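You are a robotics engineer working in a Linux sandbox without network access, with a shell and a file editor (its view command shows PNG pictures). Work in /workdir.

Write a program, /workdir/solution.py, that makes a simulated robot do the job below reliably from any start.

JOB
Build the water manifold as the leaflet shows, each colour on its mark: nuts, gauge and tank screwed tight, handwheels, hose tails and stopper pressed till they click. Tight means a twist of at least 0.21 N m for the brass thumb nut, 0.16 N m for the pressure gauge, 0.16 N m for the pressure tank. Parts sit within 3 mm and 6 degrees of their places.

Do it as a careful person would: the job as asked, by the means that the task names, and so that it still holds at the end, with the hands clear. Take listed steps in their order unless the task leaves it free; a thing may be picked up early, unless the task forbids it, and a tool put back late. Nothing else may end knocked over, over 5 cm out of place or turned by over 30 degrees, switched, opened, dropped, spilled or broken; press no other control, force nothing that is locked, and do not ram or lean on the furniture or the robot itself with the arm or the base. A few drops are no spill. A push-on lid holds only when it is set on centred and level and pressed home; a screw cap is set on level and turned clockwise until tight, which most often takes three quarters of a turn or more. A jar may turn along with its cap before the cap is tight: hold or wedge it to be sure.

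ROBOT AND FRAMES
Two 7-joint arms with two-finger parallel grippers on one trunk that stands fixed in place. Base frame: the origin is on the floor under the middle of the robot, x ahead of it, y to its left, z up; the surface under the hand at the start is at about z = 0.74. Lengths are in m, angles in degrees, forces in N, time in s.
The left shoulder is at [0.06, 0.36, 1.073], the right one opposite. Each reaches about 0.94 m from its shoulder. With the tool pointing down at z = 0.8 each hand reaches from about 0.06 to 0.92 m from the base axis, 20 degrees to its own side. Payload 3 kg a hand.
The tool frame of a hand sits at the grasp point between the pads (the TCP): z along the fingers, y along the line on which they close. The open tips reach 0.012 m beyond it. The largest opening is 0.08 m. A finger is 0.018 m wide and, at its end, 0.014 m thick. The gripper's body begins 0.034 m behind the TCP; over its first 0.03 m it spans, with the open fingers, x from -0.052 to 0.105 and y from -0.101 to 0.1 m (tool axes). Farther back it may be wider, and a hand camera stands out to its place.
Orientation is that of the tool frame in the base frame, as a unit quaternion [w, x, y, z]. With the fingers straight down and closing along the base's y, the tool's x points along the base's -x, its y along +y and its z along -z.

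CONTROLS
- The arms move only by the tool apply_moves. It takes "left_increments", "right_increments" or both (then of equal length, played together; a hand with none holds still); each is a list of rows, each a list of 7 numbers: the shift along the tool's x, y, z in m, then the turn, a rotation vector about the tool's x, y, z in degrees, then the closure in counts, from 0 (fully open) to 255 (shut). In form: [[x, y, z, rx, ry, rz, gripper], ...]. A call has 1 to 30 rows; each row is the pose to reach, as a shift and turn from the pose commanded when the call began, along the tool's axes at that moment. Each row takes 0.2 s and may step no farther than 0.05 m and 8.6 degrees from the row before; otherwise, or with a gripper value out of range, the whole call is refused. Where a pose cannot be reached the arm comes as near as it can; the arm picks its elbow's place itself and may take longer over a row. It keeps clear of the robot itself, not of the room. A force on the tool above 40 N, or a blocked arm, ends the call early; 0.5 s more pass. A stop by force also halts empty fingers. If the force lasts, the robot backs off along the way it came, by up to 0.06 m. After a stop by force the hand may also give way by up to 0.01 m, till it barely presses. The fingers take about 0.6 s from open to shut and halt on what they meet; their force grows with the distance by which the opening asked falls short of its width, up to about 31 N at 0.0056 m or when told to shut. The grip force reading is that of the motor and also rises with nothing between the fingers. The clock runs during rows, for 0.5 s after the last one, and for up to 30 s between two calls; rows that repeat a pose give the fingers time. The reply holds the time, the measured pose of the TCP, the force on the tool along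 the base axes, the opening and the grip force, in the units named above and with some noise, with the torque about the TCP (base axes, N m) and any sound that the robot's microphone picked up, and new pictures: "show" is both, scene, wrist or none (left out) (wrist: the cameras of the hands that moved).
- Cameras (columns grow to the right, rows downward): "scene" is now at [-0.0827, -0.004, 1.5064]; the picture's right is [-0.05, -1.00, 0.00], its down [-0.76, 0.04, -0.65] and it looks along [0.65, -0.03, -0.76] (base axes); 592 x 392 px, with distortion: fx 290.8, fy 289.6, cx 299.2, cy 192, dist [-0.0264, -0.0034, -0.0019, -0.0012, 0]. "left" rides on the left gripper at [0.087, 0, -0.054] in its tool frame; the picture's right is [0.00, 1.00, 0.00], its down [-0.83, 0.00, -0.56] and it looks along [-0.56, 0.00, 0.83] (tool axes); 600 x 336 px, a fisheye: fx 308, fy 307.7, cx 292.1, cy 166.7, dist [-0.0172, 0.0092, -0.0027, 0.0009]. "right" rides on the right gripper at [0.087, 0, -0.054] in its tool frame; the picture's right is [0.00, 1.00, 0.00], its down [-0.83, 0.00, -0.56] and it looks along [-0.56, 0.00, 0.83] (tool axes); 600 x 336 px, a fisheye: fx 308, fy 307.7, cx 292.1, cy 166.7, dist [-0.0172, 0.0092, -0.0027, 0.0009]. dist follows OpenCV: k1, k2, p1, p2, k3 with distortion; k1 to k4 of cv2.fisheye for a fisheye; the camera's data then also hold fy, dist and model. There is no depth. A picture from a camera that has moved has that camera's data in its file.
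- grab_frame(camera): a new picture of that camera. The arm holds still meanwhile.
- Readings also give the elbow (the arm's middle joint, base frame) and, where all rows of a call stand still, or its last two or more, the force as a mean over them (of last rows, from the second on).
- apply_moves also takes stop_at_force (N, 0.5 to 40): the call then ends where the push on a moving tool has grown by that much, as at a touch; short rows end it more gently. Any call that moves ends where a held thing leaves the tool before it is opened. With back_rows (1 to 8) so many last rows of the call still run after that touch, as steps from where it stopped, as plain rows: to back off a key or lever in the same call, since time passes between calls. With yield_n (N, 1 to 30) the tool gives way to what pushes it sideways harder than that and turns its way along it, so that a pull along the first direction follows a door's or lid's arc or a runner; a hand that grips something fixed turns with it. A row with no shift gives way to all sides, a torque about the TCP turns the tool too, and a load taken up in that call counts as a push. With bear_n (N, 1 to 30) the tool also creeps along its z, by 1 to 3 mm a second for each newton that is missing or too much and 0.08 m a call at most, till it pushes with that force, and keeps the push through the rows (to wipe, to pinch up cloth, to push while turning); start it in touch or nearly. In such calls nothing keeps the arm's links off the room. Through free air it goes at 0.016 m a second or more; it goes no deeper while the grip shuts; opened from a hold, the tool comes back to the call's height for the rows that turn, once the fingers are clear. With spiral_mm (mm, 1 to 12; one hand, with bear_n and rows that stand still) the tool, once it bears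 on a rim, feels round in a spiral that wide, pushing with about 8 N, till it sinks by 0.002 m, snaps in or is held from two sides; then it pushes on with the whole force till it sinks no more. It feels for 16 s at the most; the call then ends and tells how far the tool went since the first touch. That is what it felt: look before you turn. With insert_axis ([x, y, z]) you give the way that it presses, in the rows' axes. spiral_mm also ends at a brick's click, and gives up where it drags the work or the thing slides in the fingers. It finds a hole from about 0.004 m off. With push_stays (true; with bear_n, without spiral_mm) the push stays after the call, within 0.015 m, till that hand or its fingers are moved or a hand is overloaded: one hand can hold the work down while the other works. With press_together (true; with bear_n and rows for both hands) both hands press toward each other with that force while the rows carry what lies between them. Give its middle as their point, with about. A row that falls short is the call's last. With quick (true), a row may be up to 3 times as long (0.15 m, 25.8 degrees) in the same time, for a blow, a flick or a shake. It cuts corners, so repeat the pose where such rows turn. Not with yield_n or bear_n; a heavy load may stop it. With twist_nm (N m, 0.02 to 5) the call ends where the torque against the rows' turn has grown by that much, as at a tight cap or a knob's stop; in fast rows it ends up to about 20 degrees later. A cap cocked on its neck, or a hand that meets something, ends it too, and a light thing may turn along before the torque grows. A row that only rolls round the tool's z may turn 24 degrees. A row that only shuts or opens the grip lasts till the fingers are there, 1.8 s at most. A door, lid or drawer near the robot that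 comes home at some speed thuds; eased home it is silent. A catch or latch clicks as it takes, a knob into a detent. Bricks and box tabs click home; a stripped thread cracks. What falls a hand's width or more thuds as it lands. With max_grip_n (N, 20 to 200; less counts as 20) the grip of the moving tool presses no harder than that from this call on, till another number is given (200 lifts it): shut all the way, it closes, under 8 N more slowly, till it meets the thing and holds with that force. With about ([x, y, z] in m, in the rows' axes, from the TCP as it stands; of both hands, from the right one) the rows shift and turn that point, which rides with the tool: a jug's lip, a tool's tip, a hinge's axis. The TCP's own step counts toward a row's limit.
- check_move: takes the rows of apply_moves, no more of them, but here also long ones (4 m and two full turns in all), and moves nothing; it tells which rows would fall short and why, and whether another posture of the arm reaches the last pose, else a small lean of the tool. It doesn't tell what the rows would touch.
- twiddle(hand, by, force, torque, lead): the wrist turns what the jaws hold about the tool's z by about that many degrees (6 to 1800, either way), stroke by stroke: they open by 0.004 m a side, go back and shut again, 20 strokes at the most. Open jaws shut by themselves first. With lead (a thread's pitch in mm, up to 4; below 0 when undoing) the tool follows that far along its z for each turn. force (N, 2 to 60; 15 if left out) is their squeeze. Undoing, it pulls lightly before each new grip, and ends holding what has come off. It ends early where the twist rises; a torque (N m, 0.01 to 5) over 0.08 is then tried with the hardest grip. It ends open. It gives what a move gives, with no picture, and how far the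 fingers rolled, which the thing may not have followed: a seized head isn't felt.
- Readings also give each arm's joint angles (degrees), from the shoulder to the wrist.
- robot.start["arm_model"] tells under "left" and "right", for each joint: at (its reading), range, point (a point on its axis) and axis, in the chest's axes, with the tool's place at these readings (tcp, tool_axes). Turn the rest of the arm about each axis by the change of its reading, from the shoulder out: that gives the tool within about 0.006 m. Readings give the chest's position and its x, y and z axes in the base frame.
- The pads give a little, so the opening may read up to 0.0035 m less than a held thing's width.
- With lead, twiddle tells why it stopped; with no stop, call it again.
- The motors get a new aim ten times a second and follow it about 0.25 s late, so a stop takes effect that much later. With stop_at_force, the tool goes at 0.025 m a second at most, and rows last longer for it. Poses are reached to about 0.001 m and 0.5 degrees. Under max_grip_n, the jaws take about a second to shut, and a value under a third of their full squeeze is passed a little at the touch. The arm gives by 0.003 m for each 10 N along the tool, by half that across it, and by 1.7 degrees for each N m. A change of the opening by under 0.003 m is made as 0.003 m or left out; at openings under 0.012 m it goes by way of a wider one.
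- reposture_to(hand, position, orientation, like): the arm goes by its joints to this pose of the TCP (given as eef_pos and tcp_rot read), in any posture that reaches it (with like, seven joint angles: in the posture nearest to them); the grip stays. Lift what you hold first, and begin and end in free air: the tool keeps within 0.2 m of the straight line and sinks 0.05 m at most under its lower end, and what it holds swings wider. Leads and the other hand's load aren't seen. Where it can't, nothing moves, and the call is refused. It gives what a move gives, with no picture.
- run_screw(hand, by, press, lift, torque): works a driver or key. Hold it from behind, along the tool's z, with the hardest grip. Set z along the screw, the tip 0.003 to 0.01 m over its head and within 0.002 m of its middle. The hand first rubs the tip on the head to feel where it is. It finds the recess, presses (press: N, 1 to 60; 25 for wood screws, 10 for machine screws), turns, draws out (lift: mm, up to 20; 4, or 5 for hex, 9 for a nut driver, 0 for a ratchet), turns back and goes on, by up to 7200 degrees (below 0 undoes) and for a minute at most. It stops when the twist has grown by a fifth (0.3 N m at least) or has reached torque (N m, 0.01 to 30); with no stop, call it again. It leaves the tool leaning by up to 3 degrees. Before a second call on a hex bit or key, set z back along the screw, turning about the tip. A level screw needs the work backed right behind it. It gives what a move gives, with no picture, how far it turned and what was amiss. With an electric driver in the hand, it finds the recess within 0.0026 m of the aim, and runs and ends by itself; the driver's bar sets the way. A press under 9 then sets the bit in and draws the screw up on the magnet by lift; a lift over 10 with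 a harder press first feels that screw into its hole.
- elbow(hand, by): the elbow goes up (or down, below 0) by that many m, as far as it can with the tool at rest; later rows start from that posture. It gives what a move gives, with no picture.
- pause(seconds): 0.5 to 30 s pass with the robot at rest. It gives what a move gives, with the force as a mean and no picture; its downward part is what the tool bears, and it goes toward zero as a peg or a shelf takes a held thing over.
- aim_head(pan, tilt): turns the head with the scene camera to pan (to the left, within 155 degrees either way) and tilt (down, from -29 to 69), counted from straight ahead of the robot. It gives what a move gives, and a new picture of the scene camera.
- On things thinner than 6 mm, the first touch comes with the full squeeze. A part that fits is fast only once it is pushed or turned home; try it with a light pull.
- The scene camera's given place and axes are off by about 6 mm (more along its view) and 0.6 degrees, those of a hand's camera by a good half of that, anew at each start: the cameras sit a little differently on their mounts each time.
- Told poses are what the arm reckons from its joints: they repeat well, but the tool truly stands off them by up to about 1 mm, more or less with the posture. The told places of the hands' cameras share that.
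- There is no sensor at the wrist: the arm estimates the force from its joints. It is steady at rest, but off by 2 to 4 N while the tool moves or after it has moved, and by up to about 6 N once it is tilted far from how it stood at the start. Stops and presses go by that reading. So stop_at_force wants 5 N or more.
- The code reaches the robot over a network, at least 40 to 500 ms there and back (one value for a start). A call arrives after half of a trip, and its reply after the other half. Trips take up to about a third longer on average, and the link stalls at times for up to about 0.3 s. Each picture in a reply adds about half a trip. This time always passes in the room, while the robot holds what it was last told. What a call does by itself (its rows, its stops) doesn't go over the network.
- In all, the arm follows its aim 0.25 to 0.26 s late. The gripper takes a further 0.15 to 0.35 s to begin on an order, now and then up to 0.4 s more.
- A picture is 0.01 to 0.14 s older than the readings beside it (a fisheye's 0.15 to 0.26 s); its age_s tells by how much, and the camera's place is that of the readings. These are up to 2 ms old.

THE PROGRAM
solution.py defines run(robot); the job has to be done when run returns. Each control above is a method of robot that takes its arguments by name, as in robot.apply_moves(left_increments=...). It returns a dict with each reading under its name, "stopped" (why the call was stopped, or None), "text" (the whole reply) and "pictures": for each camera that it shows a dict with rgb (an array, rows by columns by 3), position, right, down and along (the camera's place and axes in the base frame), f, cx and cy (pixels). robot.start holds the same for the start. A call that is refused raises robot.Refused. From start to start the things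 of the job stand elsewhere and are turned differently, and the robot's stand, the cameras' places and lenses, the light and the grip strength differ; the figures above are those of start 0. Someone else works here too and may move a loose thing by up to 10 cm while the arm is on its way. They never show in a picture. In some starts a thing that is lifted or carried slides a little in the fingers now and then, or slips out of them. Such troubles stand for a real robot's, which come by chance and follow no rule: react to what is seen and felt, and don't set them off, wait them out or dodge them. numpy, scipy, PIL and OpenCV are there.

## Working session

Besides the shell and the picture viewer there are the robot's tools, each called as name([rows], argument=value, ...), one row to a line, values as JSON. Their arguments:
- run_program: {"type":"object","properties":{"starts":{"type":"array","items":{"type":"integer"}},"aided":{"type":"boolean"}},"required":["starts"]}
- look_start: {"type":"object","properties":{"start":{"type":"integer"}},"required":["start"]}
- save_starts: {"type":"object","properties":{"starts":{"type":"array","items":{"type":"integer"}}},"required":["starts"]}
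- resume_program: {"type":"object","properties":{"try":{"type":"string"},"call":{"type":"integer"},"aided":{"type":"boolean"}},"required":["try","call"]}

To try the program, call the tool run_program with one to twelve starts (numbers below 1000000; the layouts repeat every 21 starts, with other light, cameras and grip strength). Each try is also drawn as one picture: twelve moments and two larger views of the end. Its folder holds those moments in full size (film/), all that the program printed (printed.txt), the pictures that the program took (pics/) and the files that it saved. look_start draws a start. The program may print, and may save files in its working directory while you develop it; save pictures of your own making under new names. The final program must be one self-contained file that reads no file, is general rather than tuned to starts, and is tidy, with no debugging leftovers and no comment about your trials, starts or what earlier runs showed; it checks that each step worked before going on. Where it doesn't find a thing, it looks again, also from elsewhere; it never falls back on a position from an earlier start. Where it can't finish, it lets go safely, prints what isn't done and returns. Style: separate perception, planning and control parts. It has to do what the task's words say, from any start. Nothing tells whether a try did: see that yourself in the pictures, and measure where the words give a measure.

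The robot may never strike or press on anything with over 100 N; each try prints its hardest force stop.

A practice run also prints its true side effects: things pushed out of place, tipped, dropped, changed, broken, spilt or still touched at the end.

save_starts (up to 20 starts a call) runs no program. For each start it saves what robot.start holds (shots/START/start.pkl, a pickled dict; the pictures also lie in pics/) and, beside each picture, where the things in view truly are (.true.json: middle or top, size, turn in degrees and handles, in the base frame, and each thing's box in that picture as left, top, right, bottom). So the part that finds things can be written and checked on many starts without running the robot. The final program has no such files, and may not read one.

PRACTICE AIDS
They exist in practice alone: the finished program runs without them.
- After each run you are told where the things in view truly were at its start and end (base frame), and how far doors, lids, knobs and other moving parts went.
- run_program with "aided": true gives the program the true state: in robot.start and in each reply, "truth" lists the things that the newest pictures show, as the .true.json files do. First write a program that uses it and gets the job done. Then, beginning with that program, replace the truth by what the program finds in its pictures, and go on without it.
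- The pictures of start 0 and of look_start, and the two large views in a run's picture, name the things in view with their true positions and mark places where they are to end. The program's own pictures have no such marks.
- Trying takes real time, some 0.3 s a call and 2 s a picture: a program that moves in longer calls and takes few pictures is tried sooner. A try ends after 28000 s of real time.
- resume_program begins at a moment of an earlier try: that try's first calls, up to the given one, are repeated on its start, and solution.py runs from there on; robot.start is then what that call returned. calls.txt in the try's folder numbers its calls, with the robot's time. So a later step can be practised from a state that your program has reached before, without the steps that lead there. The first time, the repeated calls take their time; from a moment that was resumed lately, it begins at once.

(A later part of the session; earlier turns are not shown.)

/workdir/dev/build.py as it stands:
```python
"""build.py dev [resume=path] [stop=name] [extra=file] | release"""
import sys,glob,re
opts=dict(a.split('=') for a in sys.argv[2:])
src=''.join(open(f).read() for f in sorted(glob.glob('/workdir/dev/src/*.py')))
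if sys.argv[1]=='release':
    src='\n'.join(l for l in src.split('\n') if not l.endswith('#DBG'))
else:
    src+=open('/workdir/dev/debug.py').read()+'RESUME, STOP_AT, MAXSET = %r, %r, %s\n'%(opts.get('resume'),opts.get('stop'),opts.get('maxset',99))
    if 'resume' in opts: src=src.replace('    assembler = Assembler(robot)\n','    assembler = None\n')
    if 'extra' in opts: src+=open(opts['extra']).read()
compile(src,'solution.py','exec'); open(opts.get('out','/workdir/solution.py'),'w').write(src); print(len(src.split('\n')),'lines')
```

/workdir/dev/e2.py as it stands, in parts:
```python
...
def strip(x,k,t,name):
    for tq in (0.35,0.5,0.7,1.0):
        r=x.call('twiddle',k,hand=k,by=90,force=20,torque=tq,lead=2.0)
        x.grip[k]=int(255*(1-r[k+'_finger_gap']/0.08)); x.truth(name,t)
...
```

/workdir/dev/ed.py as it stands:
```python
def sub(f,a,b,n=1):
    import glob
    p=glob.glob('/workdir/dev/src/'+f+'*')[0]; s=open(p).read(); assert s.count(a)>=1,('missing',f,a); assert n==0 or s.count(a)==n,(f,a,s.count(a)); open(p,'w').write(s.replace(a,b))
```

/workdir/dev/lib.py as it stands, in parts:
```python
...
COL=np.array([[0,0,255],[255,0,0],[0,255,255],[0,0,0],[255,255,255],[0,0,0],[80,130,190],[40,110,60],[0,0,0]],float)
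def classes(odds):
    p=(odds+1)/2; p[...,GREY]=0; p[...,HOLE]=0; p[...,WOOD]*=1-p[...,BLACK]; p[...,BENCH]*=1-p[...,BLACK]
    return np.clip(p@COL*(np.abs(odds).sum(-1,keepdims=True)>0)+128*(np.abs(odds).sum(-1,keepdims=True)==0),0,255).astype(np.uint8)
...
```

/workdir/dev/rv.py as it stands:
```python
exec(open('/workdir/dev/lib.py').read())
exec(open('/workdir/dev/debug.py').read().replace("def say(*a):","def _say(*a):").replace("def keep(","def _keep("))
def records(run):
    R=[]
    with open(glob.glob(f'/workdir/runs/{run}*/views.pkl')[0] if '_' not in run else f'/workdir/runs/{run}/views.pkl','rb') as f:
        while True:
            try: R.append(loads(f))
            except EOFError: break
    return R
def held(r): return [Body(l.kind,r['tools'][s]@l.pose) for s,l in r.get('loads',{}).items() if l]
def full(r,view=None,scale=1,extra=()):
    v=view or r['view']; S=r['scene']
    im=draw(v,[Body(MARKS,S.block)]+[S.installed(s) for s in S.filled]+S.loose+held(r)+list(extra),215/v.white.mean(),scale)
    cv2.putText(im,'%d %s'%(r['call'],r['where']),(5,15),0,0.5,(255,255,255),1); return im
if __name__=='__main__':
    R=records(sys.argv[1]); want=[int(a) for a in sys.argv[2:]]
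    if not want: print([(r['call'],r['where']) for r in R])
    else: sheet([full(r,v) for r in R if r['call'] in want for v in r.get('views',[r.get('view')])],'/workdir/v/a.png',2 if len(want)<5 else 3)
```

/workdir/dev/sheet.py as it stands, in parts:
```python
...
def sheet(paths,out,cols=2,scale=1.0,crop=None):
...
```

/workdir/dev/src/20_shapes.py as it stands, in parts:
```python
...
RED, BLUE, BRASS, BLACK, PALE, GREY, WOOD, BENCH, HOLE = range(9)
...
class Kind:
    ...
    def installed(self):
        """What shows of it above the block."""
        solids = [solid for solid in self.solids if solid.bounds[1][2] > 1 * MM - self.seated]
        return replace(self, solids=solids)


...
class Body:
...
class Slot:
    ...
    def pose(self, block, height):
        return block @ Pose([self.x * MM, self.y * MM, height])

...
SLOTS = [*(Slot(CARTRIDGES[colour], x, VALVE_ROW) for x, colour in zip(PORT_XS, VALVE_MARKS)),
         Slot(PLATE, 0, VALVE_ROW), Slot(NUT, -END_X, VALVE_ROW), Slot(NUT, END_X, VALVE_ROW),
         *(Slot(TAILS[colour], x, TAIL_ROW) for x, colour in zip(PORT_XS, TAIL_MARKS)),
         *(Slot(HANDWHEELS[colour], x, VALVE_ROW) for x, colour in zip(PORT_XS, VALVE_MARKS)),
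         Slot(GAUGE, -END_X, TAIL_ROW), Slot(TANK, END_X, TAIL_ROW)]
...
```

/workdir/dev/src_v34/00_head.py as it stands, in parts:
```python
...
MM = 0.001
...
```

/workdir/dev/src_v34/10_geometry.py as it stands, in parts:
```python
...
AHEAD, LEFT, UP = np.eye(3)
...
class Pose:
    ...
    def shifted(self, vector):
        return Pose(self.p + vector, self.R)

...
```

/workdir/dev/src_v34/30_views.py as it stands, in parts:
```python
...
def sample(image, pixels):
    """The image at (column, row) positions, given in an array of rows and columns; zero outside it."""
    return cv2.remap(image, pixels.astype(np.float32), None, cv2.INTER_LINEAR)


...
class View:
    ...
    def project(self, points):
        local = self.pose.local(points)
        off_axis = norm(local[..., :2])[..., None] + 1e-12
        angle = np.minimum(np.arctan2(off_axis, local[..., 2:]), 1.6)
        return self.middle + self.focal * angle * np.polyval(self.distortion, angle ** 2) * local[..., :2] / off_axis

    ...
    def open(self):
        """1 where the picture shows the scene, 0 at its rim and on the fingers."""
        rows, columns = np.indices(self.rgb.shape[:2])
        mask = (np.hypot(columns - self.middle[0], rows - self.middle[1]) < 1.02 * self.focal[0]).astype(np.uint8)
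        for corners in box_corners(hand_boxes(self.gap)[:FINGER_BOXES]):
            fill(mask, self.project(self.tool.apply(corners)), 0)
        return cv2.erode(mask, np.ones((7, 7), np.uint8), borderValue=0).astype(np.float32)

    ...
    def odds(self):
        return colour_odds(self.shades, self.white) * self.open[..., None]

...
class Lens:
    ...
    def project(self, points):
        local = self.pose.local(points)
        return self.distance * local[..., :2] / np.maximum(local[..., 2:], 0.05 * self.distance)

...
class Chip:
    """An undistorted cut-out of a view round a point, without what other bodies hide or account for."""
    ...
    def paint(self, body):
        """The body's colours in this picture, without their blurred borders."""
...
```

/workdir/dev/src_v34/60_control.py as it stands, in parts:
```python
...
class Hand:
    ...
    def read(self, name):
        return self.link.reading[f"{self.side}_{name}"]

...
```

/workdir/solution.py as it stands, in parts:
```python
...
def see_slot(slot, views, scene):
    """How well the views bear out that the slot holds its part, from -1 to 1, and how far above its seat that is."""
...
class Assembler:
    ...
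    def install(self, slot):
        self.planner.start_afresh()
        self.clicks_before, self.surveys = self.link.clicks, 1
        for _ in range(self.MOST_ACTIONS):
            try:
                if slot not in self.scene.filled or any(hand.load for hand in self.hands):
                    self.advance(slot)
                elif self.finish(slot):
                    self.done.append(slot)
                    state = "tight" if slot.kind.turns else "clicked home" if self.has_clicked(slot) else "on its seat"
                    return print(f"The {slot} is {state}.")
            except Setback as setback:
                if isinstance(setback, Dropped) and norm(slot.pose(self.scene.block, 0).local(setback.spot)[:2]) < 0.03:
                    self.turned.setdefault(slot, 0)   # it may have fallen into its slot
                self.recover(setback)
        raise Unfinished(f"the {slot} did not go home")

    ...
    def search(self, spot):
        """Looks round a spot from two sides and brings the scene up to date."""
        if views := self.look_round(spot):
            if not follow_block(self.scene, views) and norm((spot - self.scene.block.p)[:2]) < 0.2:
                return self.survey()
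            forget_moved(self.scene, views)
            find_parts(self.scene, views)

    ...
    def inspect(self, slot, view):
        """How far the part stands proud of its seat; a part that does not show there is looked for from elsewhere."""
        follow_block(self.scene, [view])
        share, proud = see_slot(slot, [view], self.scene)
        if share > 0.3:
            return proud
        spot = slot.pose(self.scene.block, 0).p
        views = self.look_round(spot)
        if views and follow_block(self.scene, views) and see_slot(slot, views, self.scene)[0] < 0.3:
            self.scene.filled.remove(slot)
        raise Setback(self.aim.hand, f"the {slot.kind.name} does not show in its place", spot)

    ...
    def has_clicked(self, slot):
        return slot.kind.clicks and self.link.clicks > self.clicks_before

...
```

View /workdir/v/a.png

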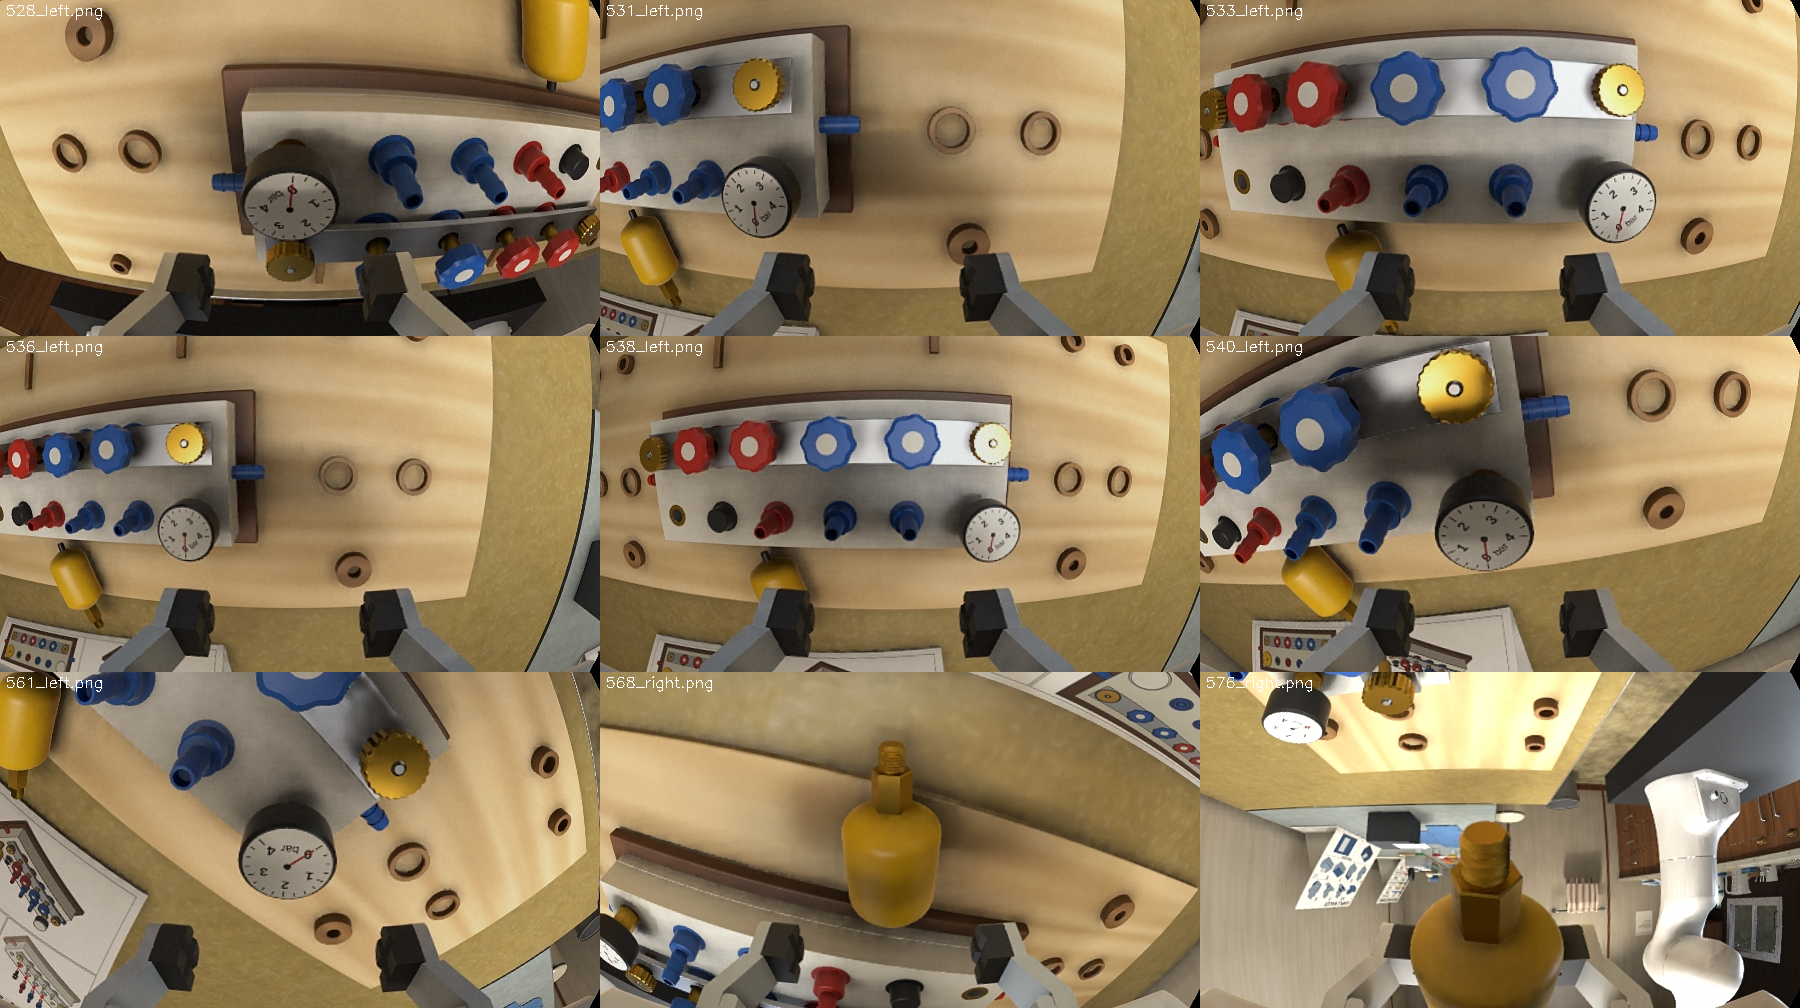

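```bash
cd /workdir; export OMP_NUM_THREADS=1; grep -H "slot pressure gauge" runs/03[013]*/log.txt | sed 's/runs.//; s/.log.txt//; s/slot pressure gauge at -134 mm along the block//' | head -24; cat > /tmp/z6.py <<'E'
exec(open('/workdir/dev/rv.py').read().split("if __name__")[0])
ims=[]
for f in sorted(glob.glob('/workdir/runs/03[01]*/log.txt')):
    run=f.split('/')[-2]
    L=[l for l in open(f) if 'slot pressure gauge' in l and float(l.split('share')[1].split()[0])<0.42]
    if not L or len(ims)>=16: continue
    call=int(L[0].split()[0]); R=[r for r in records(run) if r['call']==call and 'view' in r]
    r=R[-1]; S=r['scene']; v=r['view']; slot=SLOTS[-2]; b=S.installed(slot)
    b=Body(b.kind,b.pose.shifted(float(L[0].split()[-1].strip(']'))*MM*UP))
    others=[S.installed(o) for o in S.filled if (o.x,o.y)!=(slot.x,slot.y)]
    c=Chip(v,b.centre,1.3*b.kind.radius,others); cv=c.paint(b)
    print(run,call,{k:(int((cv==k).sum()),round(float(c.odds[k][cv==k].mean()),2)) for k in np.unique(cv) if k!=255})
    rgb=sample(v.shades,v.project(c.points))[...,::-1]*215/v.white.mean()
    ims+= [cv2.resize(np.clip(x,0,255).astype(np.uint8),(240,240),interpolation=cv2.INTER_NEAREST) for x in (rgb,classes(np.moveaxis(c.odds,0,-1).copy()),np.where(cv[...,None]==255,128,COL[np.minimum(cv,8)]),np.dstack([(c.odds[PALE]+1)*127]*3))]
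sheet(ims,'/workdir/v/a.png',4)
E
python3 /tmp/z6.py
```

```text
030_start126: 481  1212  ag 0.56 n 91 share 0.41 [-0.   -0.17  3.91]
030_start126: 500  1278  ag 0.66 n 108 share 0.97 [ 0.01 -0.04  1.  ]
030_start127: 497  1102  ag 0.50 n 82 share 0.36 [ 0.06 -0.19  4.11]
030_start127: 517  1178  ag 0.09 n 15 share 0.35 [ 0.07 -0.03 -5.99]
030_start128: 512  1070  ag 0.74 n 121 share 0.55 [0.04 0.08 3.77]
030_start128: 530  1128  ag 0.30 n 50 share 0.58 [ 0.07 -0.06  0.45]
030_start129: 529  1229  ag 0.46 n 75 share 0.48 [-0.03 -0.24  3.97]
030_start129: 545  1285  ag 0.79 n 130 share 0.92 [-0.16 -0.14  0.91]
030_start130: 484  1167  ag 0.50 n 82 share 0.41 [ 0.04 -0.32  4.16]
030_start130: 500  1232  ag 0.69 n 113 share 0.95 [ 0.11 -0.12  1.44]
031_start131: 491   987  ag 0.57 n 94 share 0.45 [-0.02 -0.08  3.97]
031_start131: 507  1039  ag 0.74 n 122 share 0.89 [-0.06 -0.02  1.22]
031_start136: 541  1176  ag 0.52 n 85 share 0.50 [ 0.04 -0.29  4.13]
031_start136: 560  1234  ag 0.70 n 115 share 0.93 [-0.   -0.06  1.09]
031_start137: 479  1077  ag 0.48 n 78 share 0.36 [-0.03  0.03  4.09]
031_start137: 495  1129  ag 0.70 n 114 share 0.74 [0.14 0.19 1.05]
031_start139: 460   978  ag 0.62 n 101 share 0.63 [0.   0.19 4.26]
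031_start139: 475  1032  ag 0.72 n 118 share 0.74 [0.11 0.12 0.4 ]
031_start140: 478  1004  ag 0.47 n 76 share 0.39 [ 0.11 -0.23  4.29]
031_start140: 494  1057  ag 0.74 n 121 share 0.74 [-0.08 -0.07  1.44]
031_start141: 488  1072  ag 0.31 n 51 share 0.51 [-0.06  0.03  4.26]
031_start141: 503  1125  ag 0.62 n 102 share 0.94 [-0.03 -0.1   0.7 ]
033_start155: 619  1319  ag 0.46 n 75 share 0.44 [-0.08  0.07  3.98]
033_start155: 634  1371  ag 0.63 n 104 share 0.91 [ 0.05 -0.22  1.27]
030_start126 481 {np.uint8(3): (164, -0.75), np.uint8(4): (451, 0.74)}
030_start127 497 {np.uint8(3): (168, -0.85), np.uint8(4): (448, 0.75)}
030_start130 484 {np.uint8(3): (164, -0.78), np.uint8(4): (451, 0.75)}
031_start137 479 {np.uint8(3): (169, -0.89), np.uint8(4): (438, 0.8)}
```

View /workdir/v/a.png

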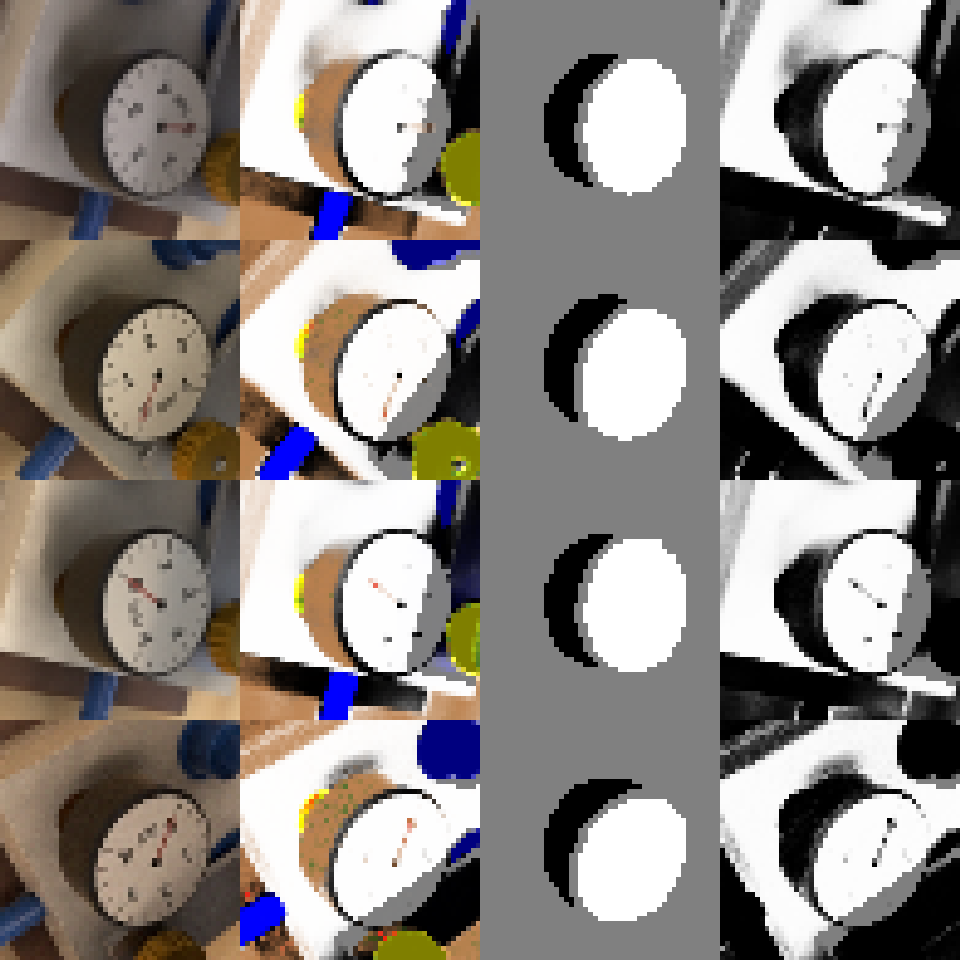

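```bash
cd /workdir; python3 - <<'E'
exec(open('/workdir/dev/ed.py').read())
sub('60','''        if share > 0.3:
            return proud''','''        if share > 0.2:
            return proud''')
sub('60','''see_slot(slot, views, self.scene)[0] < 0.3:''','''see_slot(slot, views, self.scene)[0] < 0.2:''')
sub('60','''                    state = "tight" if slot.kind.turns else "clicked home" if self.has_clicked(slot) else "on its seat"
                    return print(f"The {slot} is {state}.")
''','''                    state = "tight" if slot.kind.turns else "clicked home" if self.has_clicked(slot) else "on its seat"
                    print(f"The {slot} is {state}.")
                    return
''')
E
python3 dev/build.py release; python3 - <<'E'
import ast,re,collections
src=open('/workdir/solution.py').read(); t=ast.parse(src)
names=collections.Counter(re.findall(r'[A-Za-z_]\w*',src))
defs=set()
for n in ast.walk(t):
    if isinstance(n,(ast.FunctionDef,ast.ClassDef)): defs.add(n.name)
    elif isinstance(n,ast.Name) and isinstance(n.ctx,ast.Store): defs.add(n.id)
    elif isinstance(n,ast.Attribute) and isinstance(n.ctx,ast.Store): defs.add(n.attr)
    elif isinstance(n,ast.alias): defs.add((n.asname or n.name).split('.')[0])
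print('used once:',[d for d in defs if names[d]<2])
# unused locals
for f in ast.walk(t):
    if isinstance(f,ast.FunctionDef):
        st={n.id for n in ast.walk(f) if isinstance(n,ast.Name) and isinstance(n.ctx,ast.Store)}|{a.arg for a in f.args.args}
        ld={n.id for n in ast.walk(f) if isinstance(n,ast.Name) and isinstance(n.ctx,ast.Load)}
        u=st-ld-{'_','self'}
        if u: print(f.name,u)
import builtins
g={}; exec(compile(src,'s','exec'),g)
for f in ast.walk(t):
    if isinstance(f,ast.Name) and isinstance(f.ctx,ast.Load) and f.id not in g and not hasattr(builtins,f.id) and f.id not in defs and not re.search(r'[(, *]%s[,)=:]'%f.id,src): print('undefined',f.id,f.lineno)
print([ (i+1,l.strip()) for i,l in enumerate(src.splitlines()) if len(l)>120])
E
sed -n 1,30p solution.py; grep -n "#" solution.py | grep -v "====" | cut -c1-170
```

```text
2533 lines
used once: ['run', '__matmul__', '__str__']
[]
"""Builds the water manifold with two arms and their wrist cameras.

The file has five parts: geometry, the shapes of the kit, perception, planning and control.
Lengths are in metres and angles in degrees unless a name says otherwise.
"""
import itertools
from dataclasses import dataclass, replace
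from functools import cache, cached_property

import cv2
import numpy as np
from scipy.linalg import block_diag
from scipy.spatial.distance import cdist
from scipy.spatial.transform import Rotation
from scipy.special import expit

MM = 0.001
SIDES = ("left", "right")


# ======================================================================================
# Geometry
# ======================================================================================

AHEAD, LEFT, UP = np.eye(3)


def norm(vectors):
    return np.linalg.norm(vectors, axis=-1)

22:# Geometry
192:# Shapes of the kit, the bench and the hand (tables in mm)
236:    rests: tuple = (0,)        # the tilts at which it rests on a level top
237:    leans: tuple = ()          # tilts at which it may lean on something
238:    grips: tuple = ()          # (height of the TCP, width, angles between the hand and the axis)
239:    flat_ends: bool = False    # whether the fingers can take it by its ends
240:    touch: float = 0.0         # height of its foot over the block where it can first meet something
241:    lodged: float = 0.0        # height of its foot from which on it stays by itself
242:    entered: float = 0.0       # height of its foot once it is on or in, before it is pressed or screwed
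243:    seated: float = 0.0        # height of its foot in the end
292:    views: tuple = ()          # the views that show it in this pose
293:    doubtful: bool = False     # whether they could as well show something else
376:# The block's origin lies on its top, amid the coloured marks.
387:# The board's origin lies amid its top; it carries ring holders and two cradles for the plate.
397:# The leaflet's origin lies amid its lower edge, with y up the sheet.
416:# The parts in the order that the leaflet gives.
439:# The edges of a pad that the hand's camera sees, as pairs of ends; y counts from the pad's face.
453:# Perception: pictures, colours and the fitting of shapes
681:    SPAN = 6   # half pixels on either side of a step that are compared
715:    if body.kind is PLATE:   # it may lie over things of its own grey
717:    elif body.kind is STOPPER:   # from close by it takes the tint of what is round it
730:    shown: int         # the number of outline points that the pictures could show
731:    support: int       # the number of them that lie on a border there
732:    error: float       # how far the outline lies off the borders, from 0 to 1
743:SWELL = 0.4   # pixels by which glare and blur may widen a whole outline
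791:                accounted.remove(BLACK)   # or a black part on the block would pass for a shadow
868:# Perception: the cameras' errors, the furniture and the parts
873:MOST_DENIALS = 6           # after so many, what looks like a part from afar is taken for something else
913:        self.fingers = self.fingers.shifted(shift @ view.tool.R * [1, 0, 1])   # along y the fingers have play
1190:    on_block = scene.floor(body.centre) == BLOCK_TOP   # where a mark of its own colour may be all that is behind it
1259:# Planning: grips, hand-overs, resting places and routes (costs are in seconds)
1263:FENCE = 0.59               # how far the hands may go to either side of the board's middle
1264:ARM_FENCE = 0.48           # and how far the elbows and wrists may
1265:MIDDLE_LANE = 0.33         # within this distance a hand can turn as it likes
1267:RAISING_SWIVEL = -30       # brings the elbow inward and the forearm's thick end up
1268:FOLDED = 0.303             # with the wrist any nearer to the shoulder's axis, the elbow is at its end
1271:FIRST_STROKE = 170         # degrees by which a tippy part is screwed in before the hand lets go
1274:# By how many mm a grip is raised, by how many more the fingertips may be stopped by what lies beneath, and the cost.
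1276:GRIP_SLACKS = ((16, 0), (9, 3), (5, 8))   # by how many mm the fingers open wider than the part, and the cost
1278:# Where a hand looks, ahead of the block and outward from it, at what height, and with what spin, distance and lean.
1291:    doubtful: bool = False     # whether it has proved to be somewhere else
1310:    load: Load = None          # what the hand will hold once it shuts there
1311:    body: Body = None          # the loose part that this is
1312:    swivel: float = 0.0        # of the upper arm
1878:# Control: the hands
1988:        for hand in self.link.hands if self.opening else [self]:   # in shutting, it may take the other's load over
2032:            self.unreached = goal   # rows count from the pose that the arm was last told
2079:# Control: the job
2083:TWIST_GUARD = 0.35         # N m at which a long stroke ends early
2117:                    self.turned.setdefault(slot, 0)   # it may have fallen into its slot
2149:    # ---- Moving about
2190:    # ---- Looking
2258:    # ---- Handling
2277:            body = aim.body   # other views keep showing it just there, so the fingers will tell
2348:                    line_of_sight = hand.camera.p - hand.load.pose.apply(kind.middle)   # which a view leaves least sure
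2436:    # ---- Making fast
2512:    # ---- Leaving
2528:    except Exception as trouble:   # whatever it is, the hands still have to get clear
```

```bash
cd /workdir; sed -n 205,334p dev/src/50_planning.py; sed -n 476,620p dev/src/50_planning.py
```

```text
    return [Pose(tips, tool_axes(heading(direction) + spin, pointing)).backed(FINGER_REACH)
            for spin in range(0, 360, 90) for pointing in [-UP, *leaning]]


def slant_of(tool):
    return angle_between(tool.z, -UP)


def opening_for(width, slack):
    return min(width + slack, WIDEST_OPENING)


def leg(start, goal, spin_change):
    """Rows from one pose to another, with the spare spin as a quick roll half-way."""
    spin, tilt = spin_of(start.R), 1.3 * angle_between(start.z, goal.z)
    count = 2 * int(np.ceil(max(norm(goal.p - start.p) / ROW_SHIFT, tilt / (0.8 * ROW_TURN), 1) / 2))
    limit = count * 0.8 * (ROW_TURN - tilt / count)
    roll = spin_change - np.clip(spin_change, -limit, limit)
    rolls = int(np.ceil(abs(roll) / ROW_ROLL))
    stations = [(t, 0) for t in range(1, count // 2 + 1)] + [(count // 2, i / rolls) for i in range(1, rolls + 1)] \
        + [(t, 1) for t in range(count // 2 + 1, count + 1)]
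    return [Pose(start.p + (goal.p - start.p) * t / count,
                 tool_axes(spin + (spin_change - roll) * t / count + roll * rolled,
                           start.z + (goal.z - start.z) * t / count))
            for t, rolled in stations]


def line(start, goal, step=ROW_SHIFT):
    """Rows straight from one pose to a near one."""
    rotation = Rotation.from_matrix(goal.R @ start.R.T).as_rotvec()
    count = int(np.ceil(max(norm(goal.p - start.p) / step, np.degrees(norm(rotation)) / ROW_TURN, 1)))
    return [start.turned(spun(t * rotation)).shifted(t * (goal.p - start.p)) for t in np.arange(1, count + 1) / count]


def outer_boxes(hand):
    return np.vstack([hand_boxes(hand.gap), *([hand.load.box] if hand.load else [])])


def route(hand, goal, obstacles=None):
    """Rows that take a hand to the goal, if need be by way of the middle of the bench; None if there is no way."""
    if hand.tool.is_near(goal, 20 * MM, 20):
        return line(hand.tool, goal)
    spin_change = hand.chain.spin_change(hand.joints, hand.tool, goal)
    if not obstacles:
        return leg(hand.tool, goal, spin_change)
    return first_found(lowest_route(hand, goal, spin_change, obstacles, lane) for lane in (np.inf, MIDDLE_LANE))


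def lowest_route(hand, goal, spin_change, obstacles, lane):
    """Rows that cross over to the goal within this distance of the board's middle, as low as is safe."""
    start, boxes, board = hand.tool, outer_boxes(hand), obstacles.scene.board
    best, best_room = None, LEAST_ROOM
    for level in min(start.p[2], goal.p[2]) + np.arange(0, 0.25, 0.02):
        first, last = (pose.shifted(UP * max(level - pose.p[2], 0)) for pose in (start, goal))
        entry, way_out = in_lane(first, board, lane), in_lane(last, board, lane)
        rise, inward, outward, descent = (line(a, b) if norm(a.p - b.p) else []
                                          for a, b in ((start, first), (first, entry), (way_out, last), (last, goal)))
        across = leg(entry, way_out, spin_change)
        detours = halved([first] + inward) + halved([way_out] + outward)
        room = min(*(obstacles.room(pose, boxes) for pose in halved([entry] + across)),
                   *(obstacles.room(pose, boxes, np.inf) for pose in detours))
        if room > best_room:
            best, best_room = rise + inward + across + outward + descent, room
        if room >= TRAVEL_ROOM:
            break
    return best


def in_lane(pose, board, lane):
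    across = board.local(pose.p)[0]
    return pose.shifted((np.clip(across, -lane, lane) - across) * board.x)


def halved(poses):
    """The poses, and those half-way between them."""
    return poses + [Pose((a.p + b.p) / 2, axes_from(a.z + b.z, a.y + b.y)) for a, b in zip(poses, poses[1:])]


def sticks_out(hand, joints, scene):
    """For rows of joint angles, whether the elbow or the wrist is too far out to the side."""
    lateral = hand.outward * (hand.chain.forward(joints)[3][..., 1] - scene.board.p[1])
    return lateral[:, 3:6].max(1) > np.maximum(ARM_FENCE, lateral[:, 0] + 0.05)


def forearms(hand, joints):
    """For rows of joint angles, points along the forearm's thick end, which stands out beside the wrist."""
    _, _, axes, points = hand.chain.forward(joints)
    return points[:, 5, None] - hand.outward * np.linspace(0, 80 * MM, 3)[:, None] * axes[:, 5, None]


def forearm_room(hand, poses, obstacles):
    return obstacles.forearm_room(np.vstack(forearms(hand, hand.chain.track(hand.joints, poses))))


def keeps_posture(hand, poses, obstacles):
    """Whether the arm follows the poses within its range and clear of everything, and does not end up twisted."""
    path = hand.chain.track(hand.joints, poses)
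    if obstacles and (sticks_out(hand, path, obstacles.scene).any()
                      or obstacles.forearm_room(np.vstack(forearms(hand, path))) < FOREARM_ROOM / 2):
        return False
    spare = np.minimum(path - hand.chain.range[:, 0], hand.chain.range[:, 1] - path).min()
    return spare > np.radians(2) and abs(path[-1, 2]) < np.radians(45)


def aloft(hand, pose):
    """The pose, raised so far that the arm may go by its joints there."""
    return pose.shifted(UP * max(0.96 + (hand.load.kind.radius if hand.load else 0) - pose.p[2], 0))


def swings_clear(hand, joints, obstacles):
    """Whether the hand meets nothing while all joints turn evenly to these angles."""
    places, axes, _, _ = hand.chain.forward(np.linspace(hand.joints, joints, 16))
    return all(obstacles.room(Pose(p, R), outer_boxes(hand)) >= LEAST_ROOM for p, R in zip(places, axes))


def viewpoint(hand, target, spin, distance, lean):
    """The pose from which the hand's camera looks at the target; leaning makes it look more steeply."""
    axes = tool_axes(spin, turn(UP, spin) @ turn(LEFT, lean) @ -UP)
    return Pose(target - axes @ hand.camera.apply([0, 0, distance]), axes)


def over_slot(tool, kind):
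    """The pose from which a hand looks at its load and the slot, before it goes down to this pose."""
    return tool.shifted((kind.touch - kind.entered + 22 * MM) * UP)


def beside(slot, block):
    """The shift from a slot at an end of the block to the bare top next to it."""
    return 15 * MM * np.sign(slot.x) * block.x

                continue

            def end_of(aim):
                return replace(aim, tool=aim.tool.shifted(shifts[-1] + 8 * MM * direction), body=way[-1])

            def complete(aim):
                clear = all(self.with_room(replace(aim, tool=aim.tool.shifted(shift)), others) for shift in shifts)
                return self.with_room(aim, everything) if clear and self.within_reach([end_of(aim)]) else None

            tools = fingertip_poses(body, point, direction)
            aim = self.best([Aim(hand, tool, 0, body=body) for tool in tools for hand in self.hands], complete)
            if aim and (grip := self.grip(way[-1], [body], wanted=False)):
                choices.append((grip.cost + aim.cost / 2 + 100 * distance, aim, end_of(aim)))
        return min(choices, key=lambda choice: choice[0])[1:] if choices else None

    def onward_cost(self, hand, load):
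        """What it takes to get a part from this grip into its slot."""
        key = (hand, load.kind, *np.round(np.r_[load.pose.p / (4 * MM), 8 * load.pose.z]).astype(int))
        if key not in self.onward_costs:
            if seating := self.seating(hand, load):
                self.onward_costs[key] = slant_of(seating.tool) / 3 + EDGE_ON_COST * load.is_edge_on
            elif meeting := self.hand_over(hand, load):
                self.onward_costs[key] = HAND_OVER_COST + meeting[1].cost
            else:
                self.onward_costs[key] = SET_DOWN_COST if ways_to_rest(load) else 3 * SET_DOWN_COST
        return self.onward_costs[key]

    def seating(self, hand, load):
        """The pose in which the hand has put its load into the slot, or None."""
        kind = load.kind
        if angle_between(load.pose.z, -UP) > (8 if kind.is_tippy else 32):
            return None
        slot, obstacles = self.slot_for(kind), Obstacles(self.scene)
        seat = slot.pose(self.scene.block, kind.entered)
        aims = [Aim(hand, seat.turned(turn(UP, yaw)) @ load.pose.inverse(), opening_for(load.width, slack * MM), cost)
                for yaw in range(0, 360, 180 if kind is PLATE else 15) for slack, cost in ((14, 0), (7, 2))]

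        def complete(aim):
            if kind.is_tippy:
                joints, solved = hand.chain.solve([aim.tool, aim.tool.shifted(1.5 * beside(slot, self.scene.block))])
                if not solved.all() or hand.chain.roll_range(joints[0])[1] < FIRST_STROKE:
                    return None
            sight = marks_in_sight(hand, over_slot(aim.tool, kind), self.scene.block)
            return self.with_room(aim.dearer(4 / 2 ** sight), obstacles, 2 * MM)

        return self.best(aims, complete)

    def taking_poses(self, load):
        """Poses in the holder's tool frame in which the other hand can take the load by its head, with their cost."""
        height, width, _ = load.kind.grips[0]
        axis = load.pose.z
        across = np.cross(axis, UP) if 20 < angle_between(axis, UP) < 160 else LEFT
        holder = np.vstack([hand_boxes(load.width)[:FINGER_BOXES], swept_hand(opening_for(load.width, 10 * MM))])
        opening = opening_for(width * MM, 14 * MM)
        for azimuth in (0, 180, 90, 270):
            for back in np.arange(0, min(load.kind.length + 4 * MM - height * MM, 7 * MM), 3 * MM):
                tool = Pose(load.pose.p + (height * MM + back) * axis, axes_from(-axis, turn(axis, azimuth) @ across))
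                room = box_distance(tool.apply(hand_skin(width * MM, opening)), holder)
                if room >= 1.5 * LEAST_ROOM:
                    taken = Load(load.kind, tool.inverse() @ load.pose, width * MM)
                    yield tool, opening, taken, (back + 2 * max(AMPLE_ROOM - room, 0)) / MM
                if room >= AMPLE_ROOM:
                    break

    def hand_over(self, giver, load):
        """The aims of both hands at which the other takes the load so that it can seat it, or None."""
        if load.kind is PLATE or angle_between(load.pose.z, -UP) < 60:
            return None
        taker, obstacles, pairs = self.other(giver), Obstacles(self.scene), []
        for relative, opening, taken, cost in self.taking_poses(load):
            if not self.seating(taker, taken):
                continue
            onward = UP - relative.z
            below = np.cross(onward, UP + relative.z if norm(UP + relative.z) > 0.3 else AHEAD)
            for x, z, twist in itertools.product((0, 0.08), (0.95, 1.0, 1.05), (0, -30, 30, 90, -90, 180)):
                toward = -giver.outward * LEFT
                axes = axes_from(toward, turn(toward, twist) @ np.cross(toward, -UP)) @ axes_from(onward, below).T
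                tool = Pose([np.clip(self.scene.board.p[0] - 0.07, 0.42, 0.5) + x, 0, z], axes)
                extra = cost + 40 * (x + z - 0.95) + abs(twist) / 15
                pairs.append((Aim(giver, tool, opening_for(load.width, 10 * MM), extra),
                              Aim(taker, tool @ relative, opening, extra, taken)))
        in_reach = {aim.tool for aim in self.within_reach([aim for pair in pairs for aim in pair])}
        for give, take in sorted(pairs, key=lambda pair: pair[0].cost):
            needs = ((give.tool, np.vstack([swept_hand(give.opening), load.box])),
                     (take.tool, swept_hand(take.opening)))
            if {give.tool, take.tool} <= in_reach and all(obstacles.room(*need) >= TRAVEL_ROOM for need in needs):
                return give, take
        return None

    def resting_place(self, hand, load):
        """The pose in which the hand has set its load down on a free spot from which it can go on, or None."""
        scene, kind, obstacles = self.scene, load.kind, Obstacles(self.scene)
        grip, opening = load.pose.inverse(), opening_for(load.width, 10 * MM)
        if kind is PLATE:
            cradled = [Body(kind, scene.board @ flat_pose(IN_CRADLES, yaw)) for yaw in (0, 180)]
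            return cheapest(self.within_reach([Aim(hand, body.pose @ grip, opening, body=body) for body in cradled]))
        others = np.array([body.centre for body in scene.loose] + [scene.block.p])
        grid = scene.board.apply([[x * MM, y * MM, 0] for x in range(-390, 391, 30) for y in range(-130, 131, 26)])
        ways = [flat_pose((0, 0, 0), spin) @ body.pose for body in ways_to_rest(load) for spin in range(0, 360, 45)]
        aims = []
        for spot in grid[cdist(grid[:, :2], obstacles.standing[::5, :2]).min(1) > 0.03]:
            crowding = 60 * (np.maximum(0.13 - norm(others - spot), 0).sum() + max(abs(spot[1]) - 0.18, 0))
            for way in ways:
                body = Body(kind, way.shifted(spot))
                aims.append(Aim(hand, body.pose @ grip, opening, crowding + 30 * (body.tilt > 170), body=body))
        trials, box = itertools.count(), box_round(kind.skin)

        def complete(aim):
            around = box_distance(aim.body.pose.local(obstacles.points), box)
            if around < AMPLE_ROOM or not self.with_room(aim, obstacles, MM):
                return None
            aim = aim.dearer(max(TRAVEL_ROOM - around, 0) / MM)
            return aim if next(trials) > 150 or self.leads_on(aim.body, obstacles) else aim.dearer(SET_DOWN_COST)

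        return self.best(aims, complete)

    def leads_on(self, body, obstacles):
        """Whether a nearly upright hand can take the part in a grip that leads on to its slot."""
        aims = [Aim(hand, tool, opening_for(width, 16 * MM), load=Load(body.kind, tool.inverse() @ body.pose, width))
                for tool, width in grip_poses(body) if slant_of(tool) < 12 for hand in self.hands]
        return any(self.with_room(aim, obstacles, 8 * MM) and self.onward_cost(aim.hand, aim.load) < SET_DOWN_COST
                   for aim in self.within_reach(aims))

    def over(self, slot, height, opening):
        """An upright hand over the slot, with its TCP at this height over the block, or None."""
        spot, obstacles = slot.pose(self.scene.block, height).p, Obstacles(self.scene, slot)
        aims = [Aim(hand, Pose(spot, tool_axes(spin)), opening, 20 * norm(hand.tool.p - spot))
                for hand in self.hands for spin in range(0, 360, 10)]
        return self.best(aims, lambda aim: self.with_room(aim, obstacles))

    def lookouts(self, spot):
        """Aims of an empty hand that show a spot from its left and from its right."""
        obstacles, aims, spot = Obstacles(self.scene), [], np.r_[spot[:2], BOARD_TOP]

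        def if_clear(aim):
            return aim if obstacles.room(aim.tool, hand_boxes(aim.opening)) >= TRAVEL_ROOM else None

        for target in (spot + 0.07 * LEFT, spot - 0.07 * LEFT):
            choices = [Aim(hand, viewpoint(hand, target, spin, distance, lean), hand.gap, abs(spin) / 20 - lean / 2)
                       for hand in self.hands if not hand.load and (not aims or hand is aims[0].hand)
                       for spin, distance, lean in itertools.product((0, -45, 45), (0.24, 0.29), (20, 10, 0))]
            if aim := self.best(choices, if_clear):
                aims.append(aim)
        return aims
```

```bash
cd /workdir; cp -r dev/src dev/src_v35; cp solution.py dev/release_v35.py
```

```text
(no output)
```

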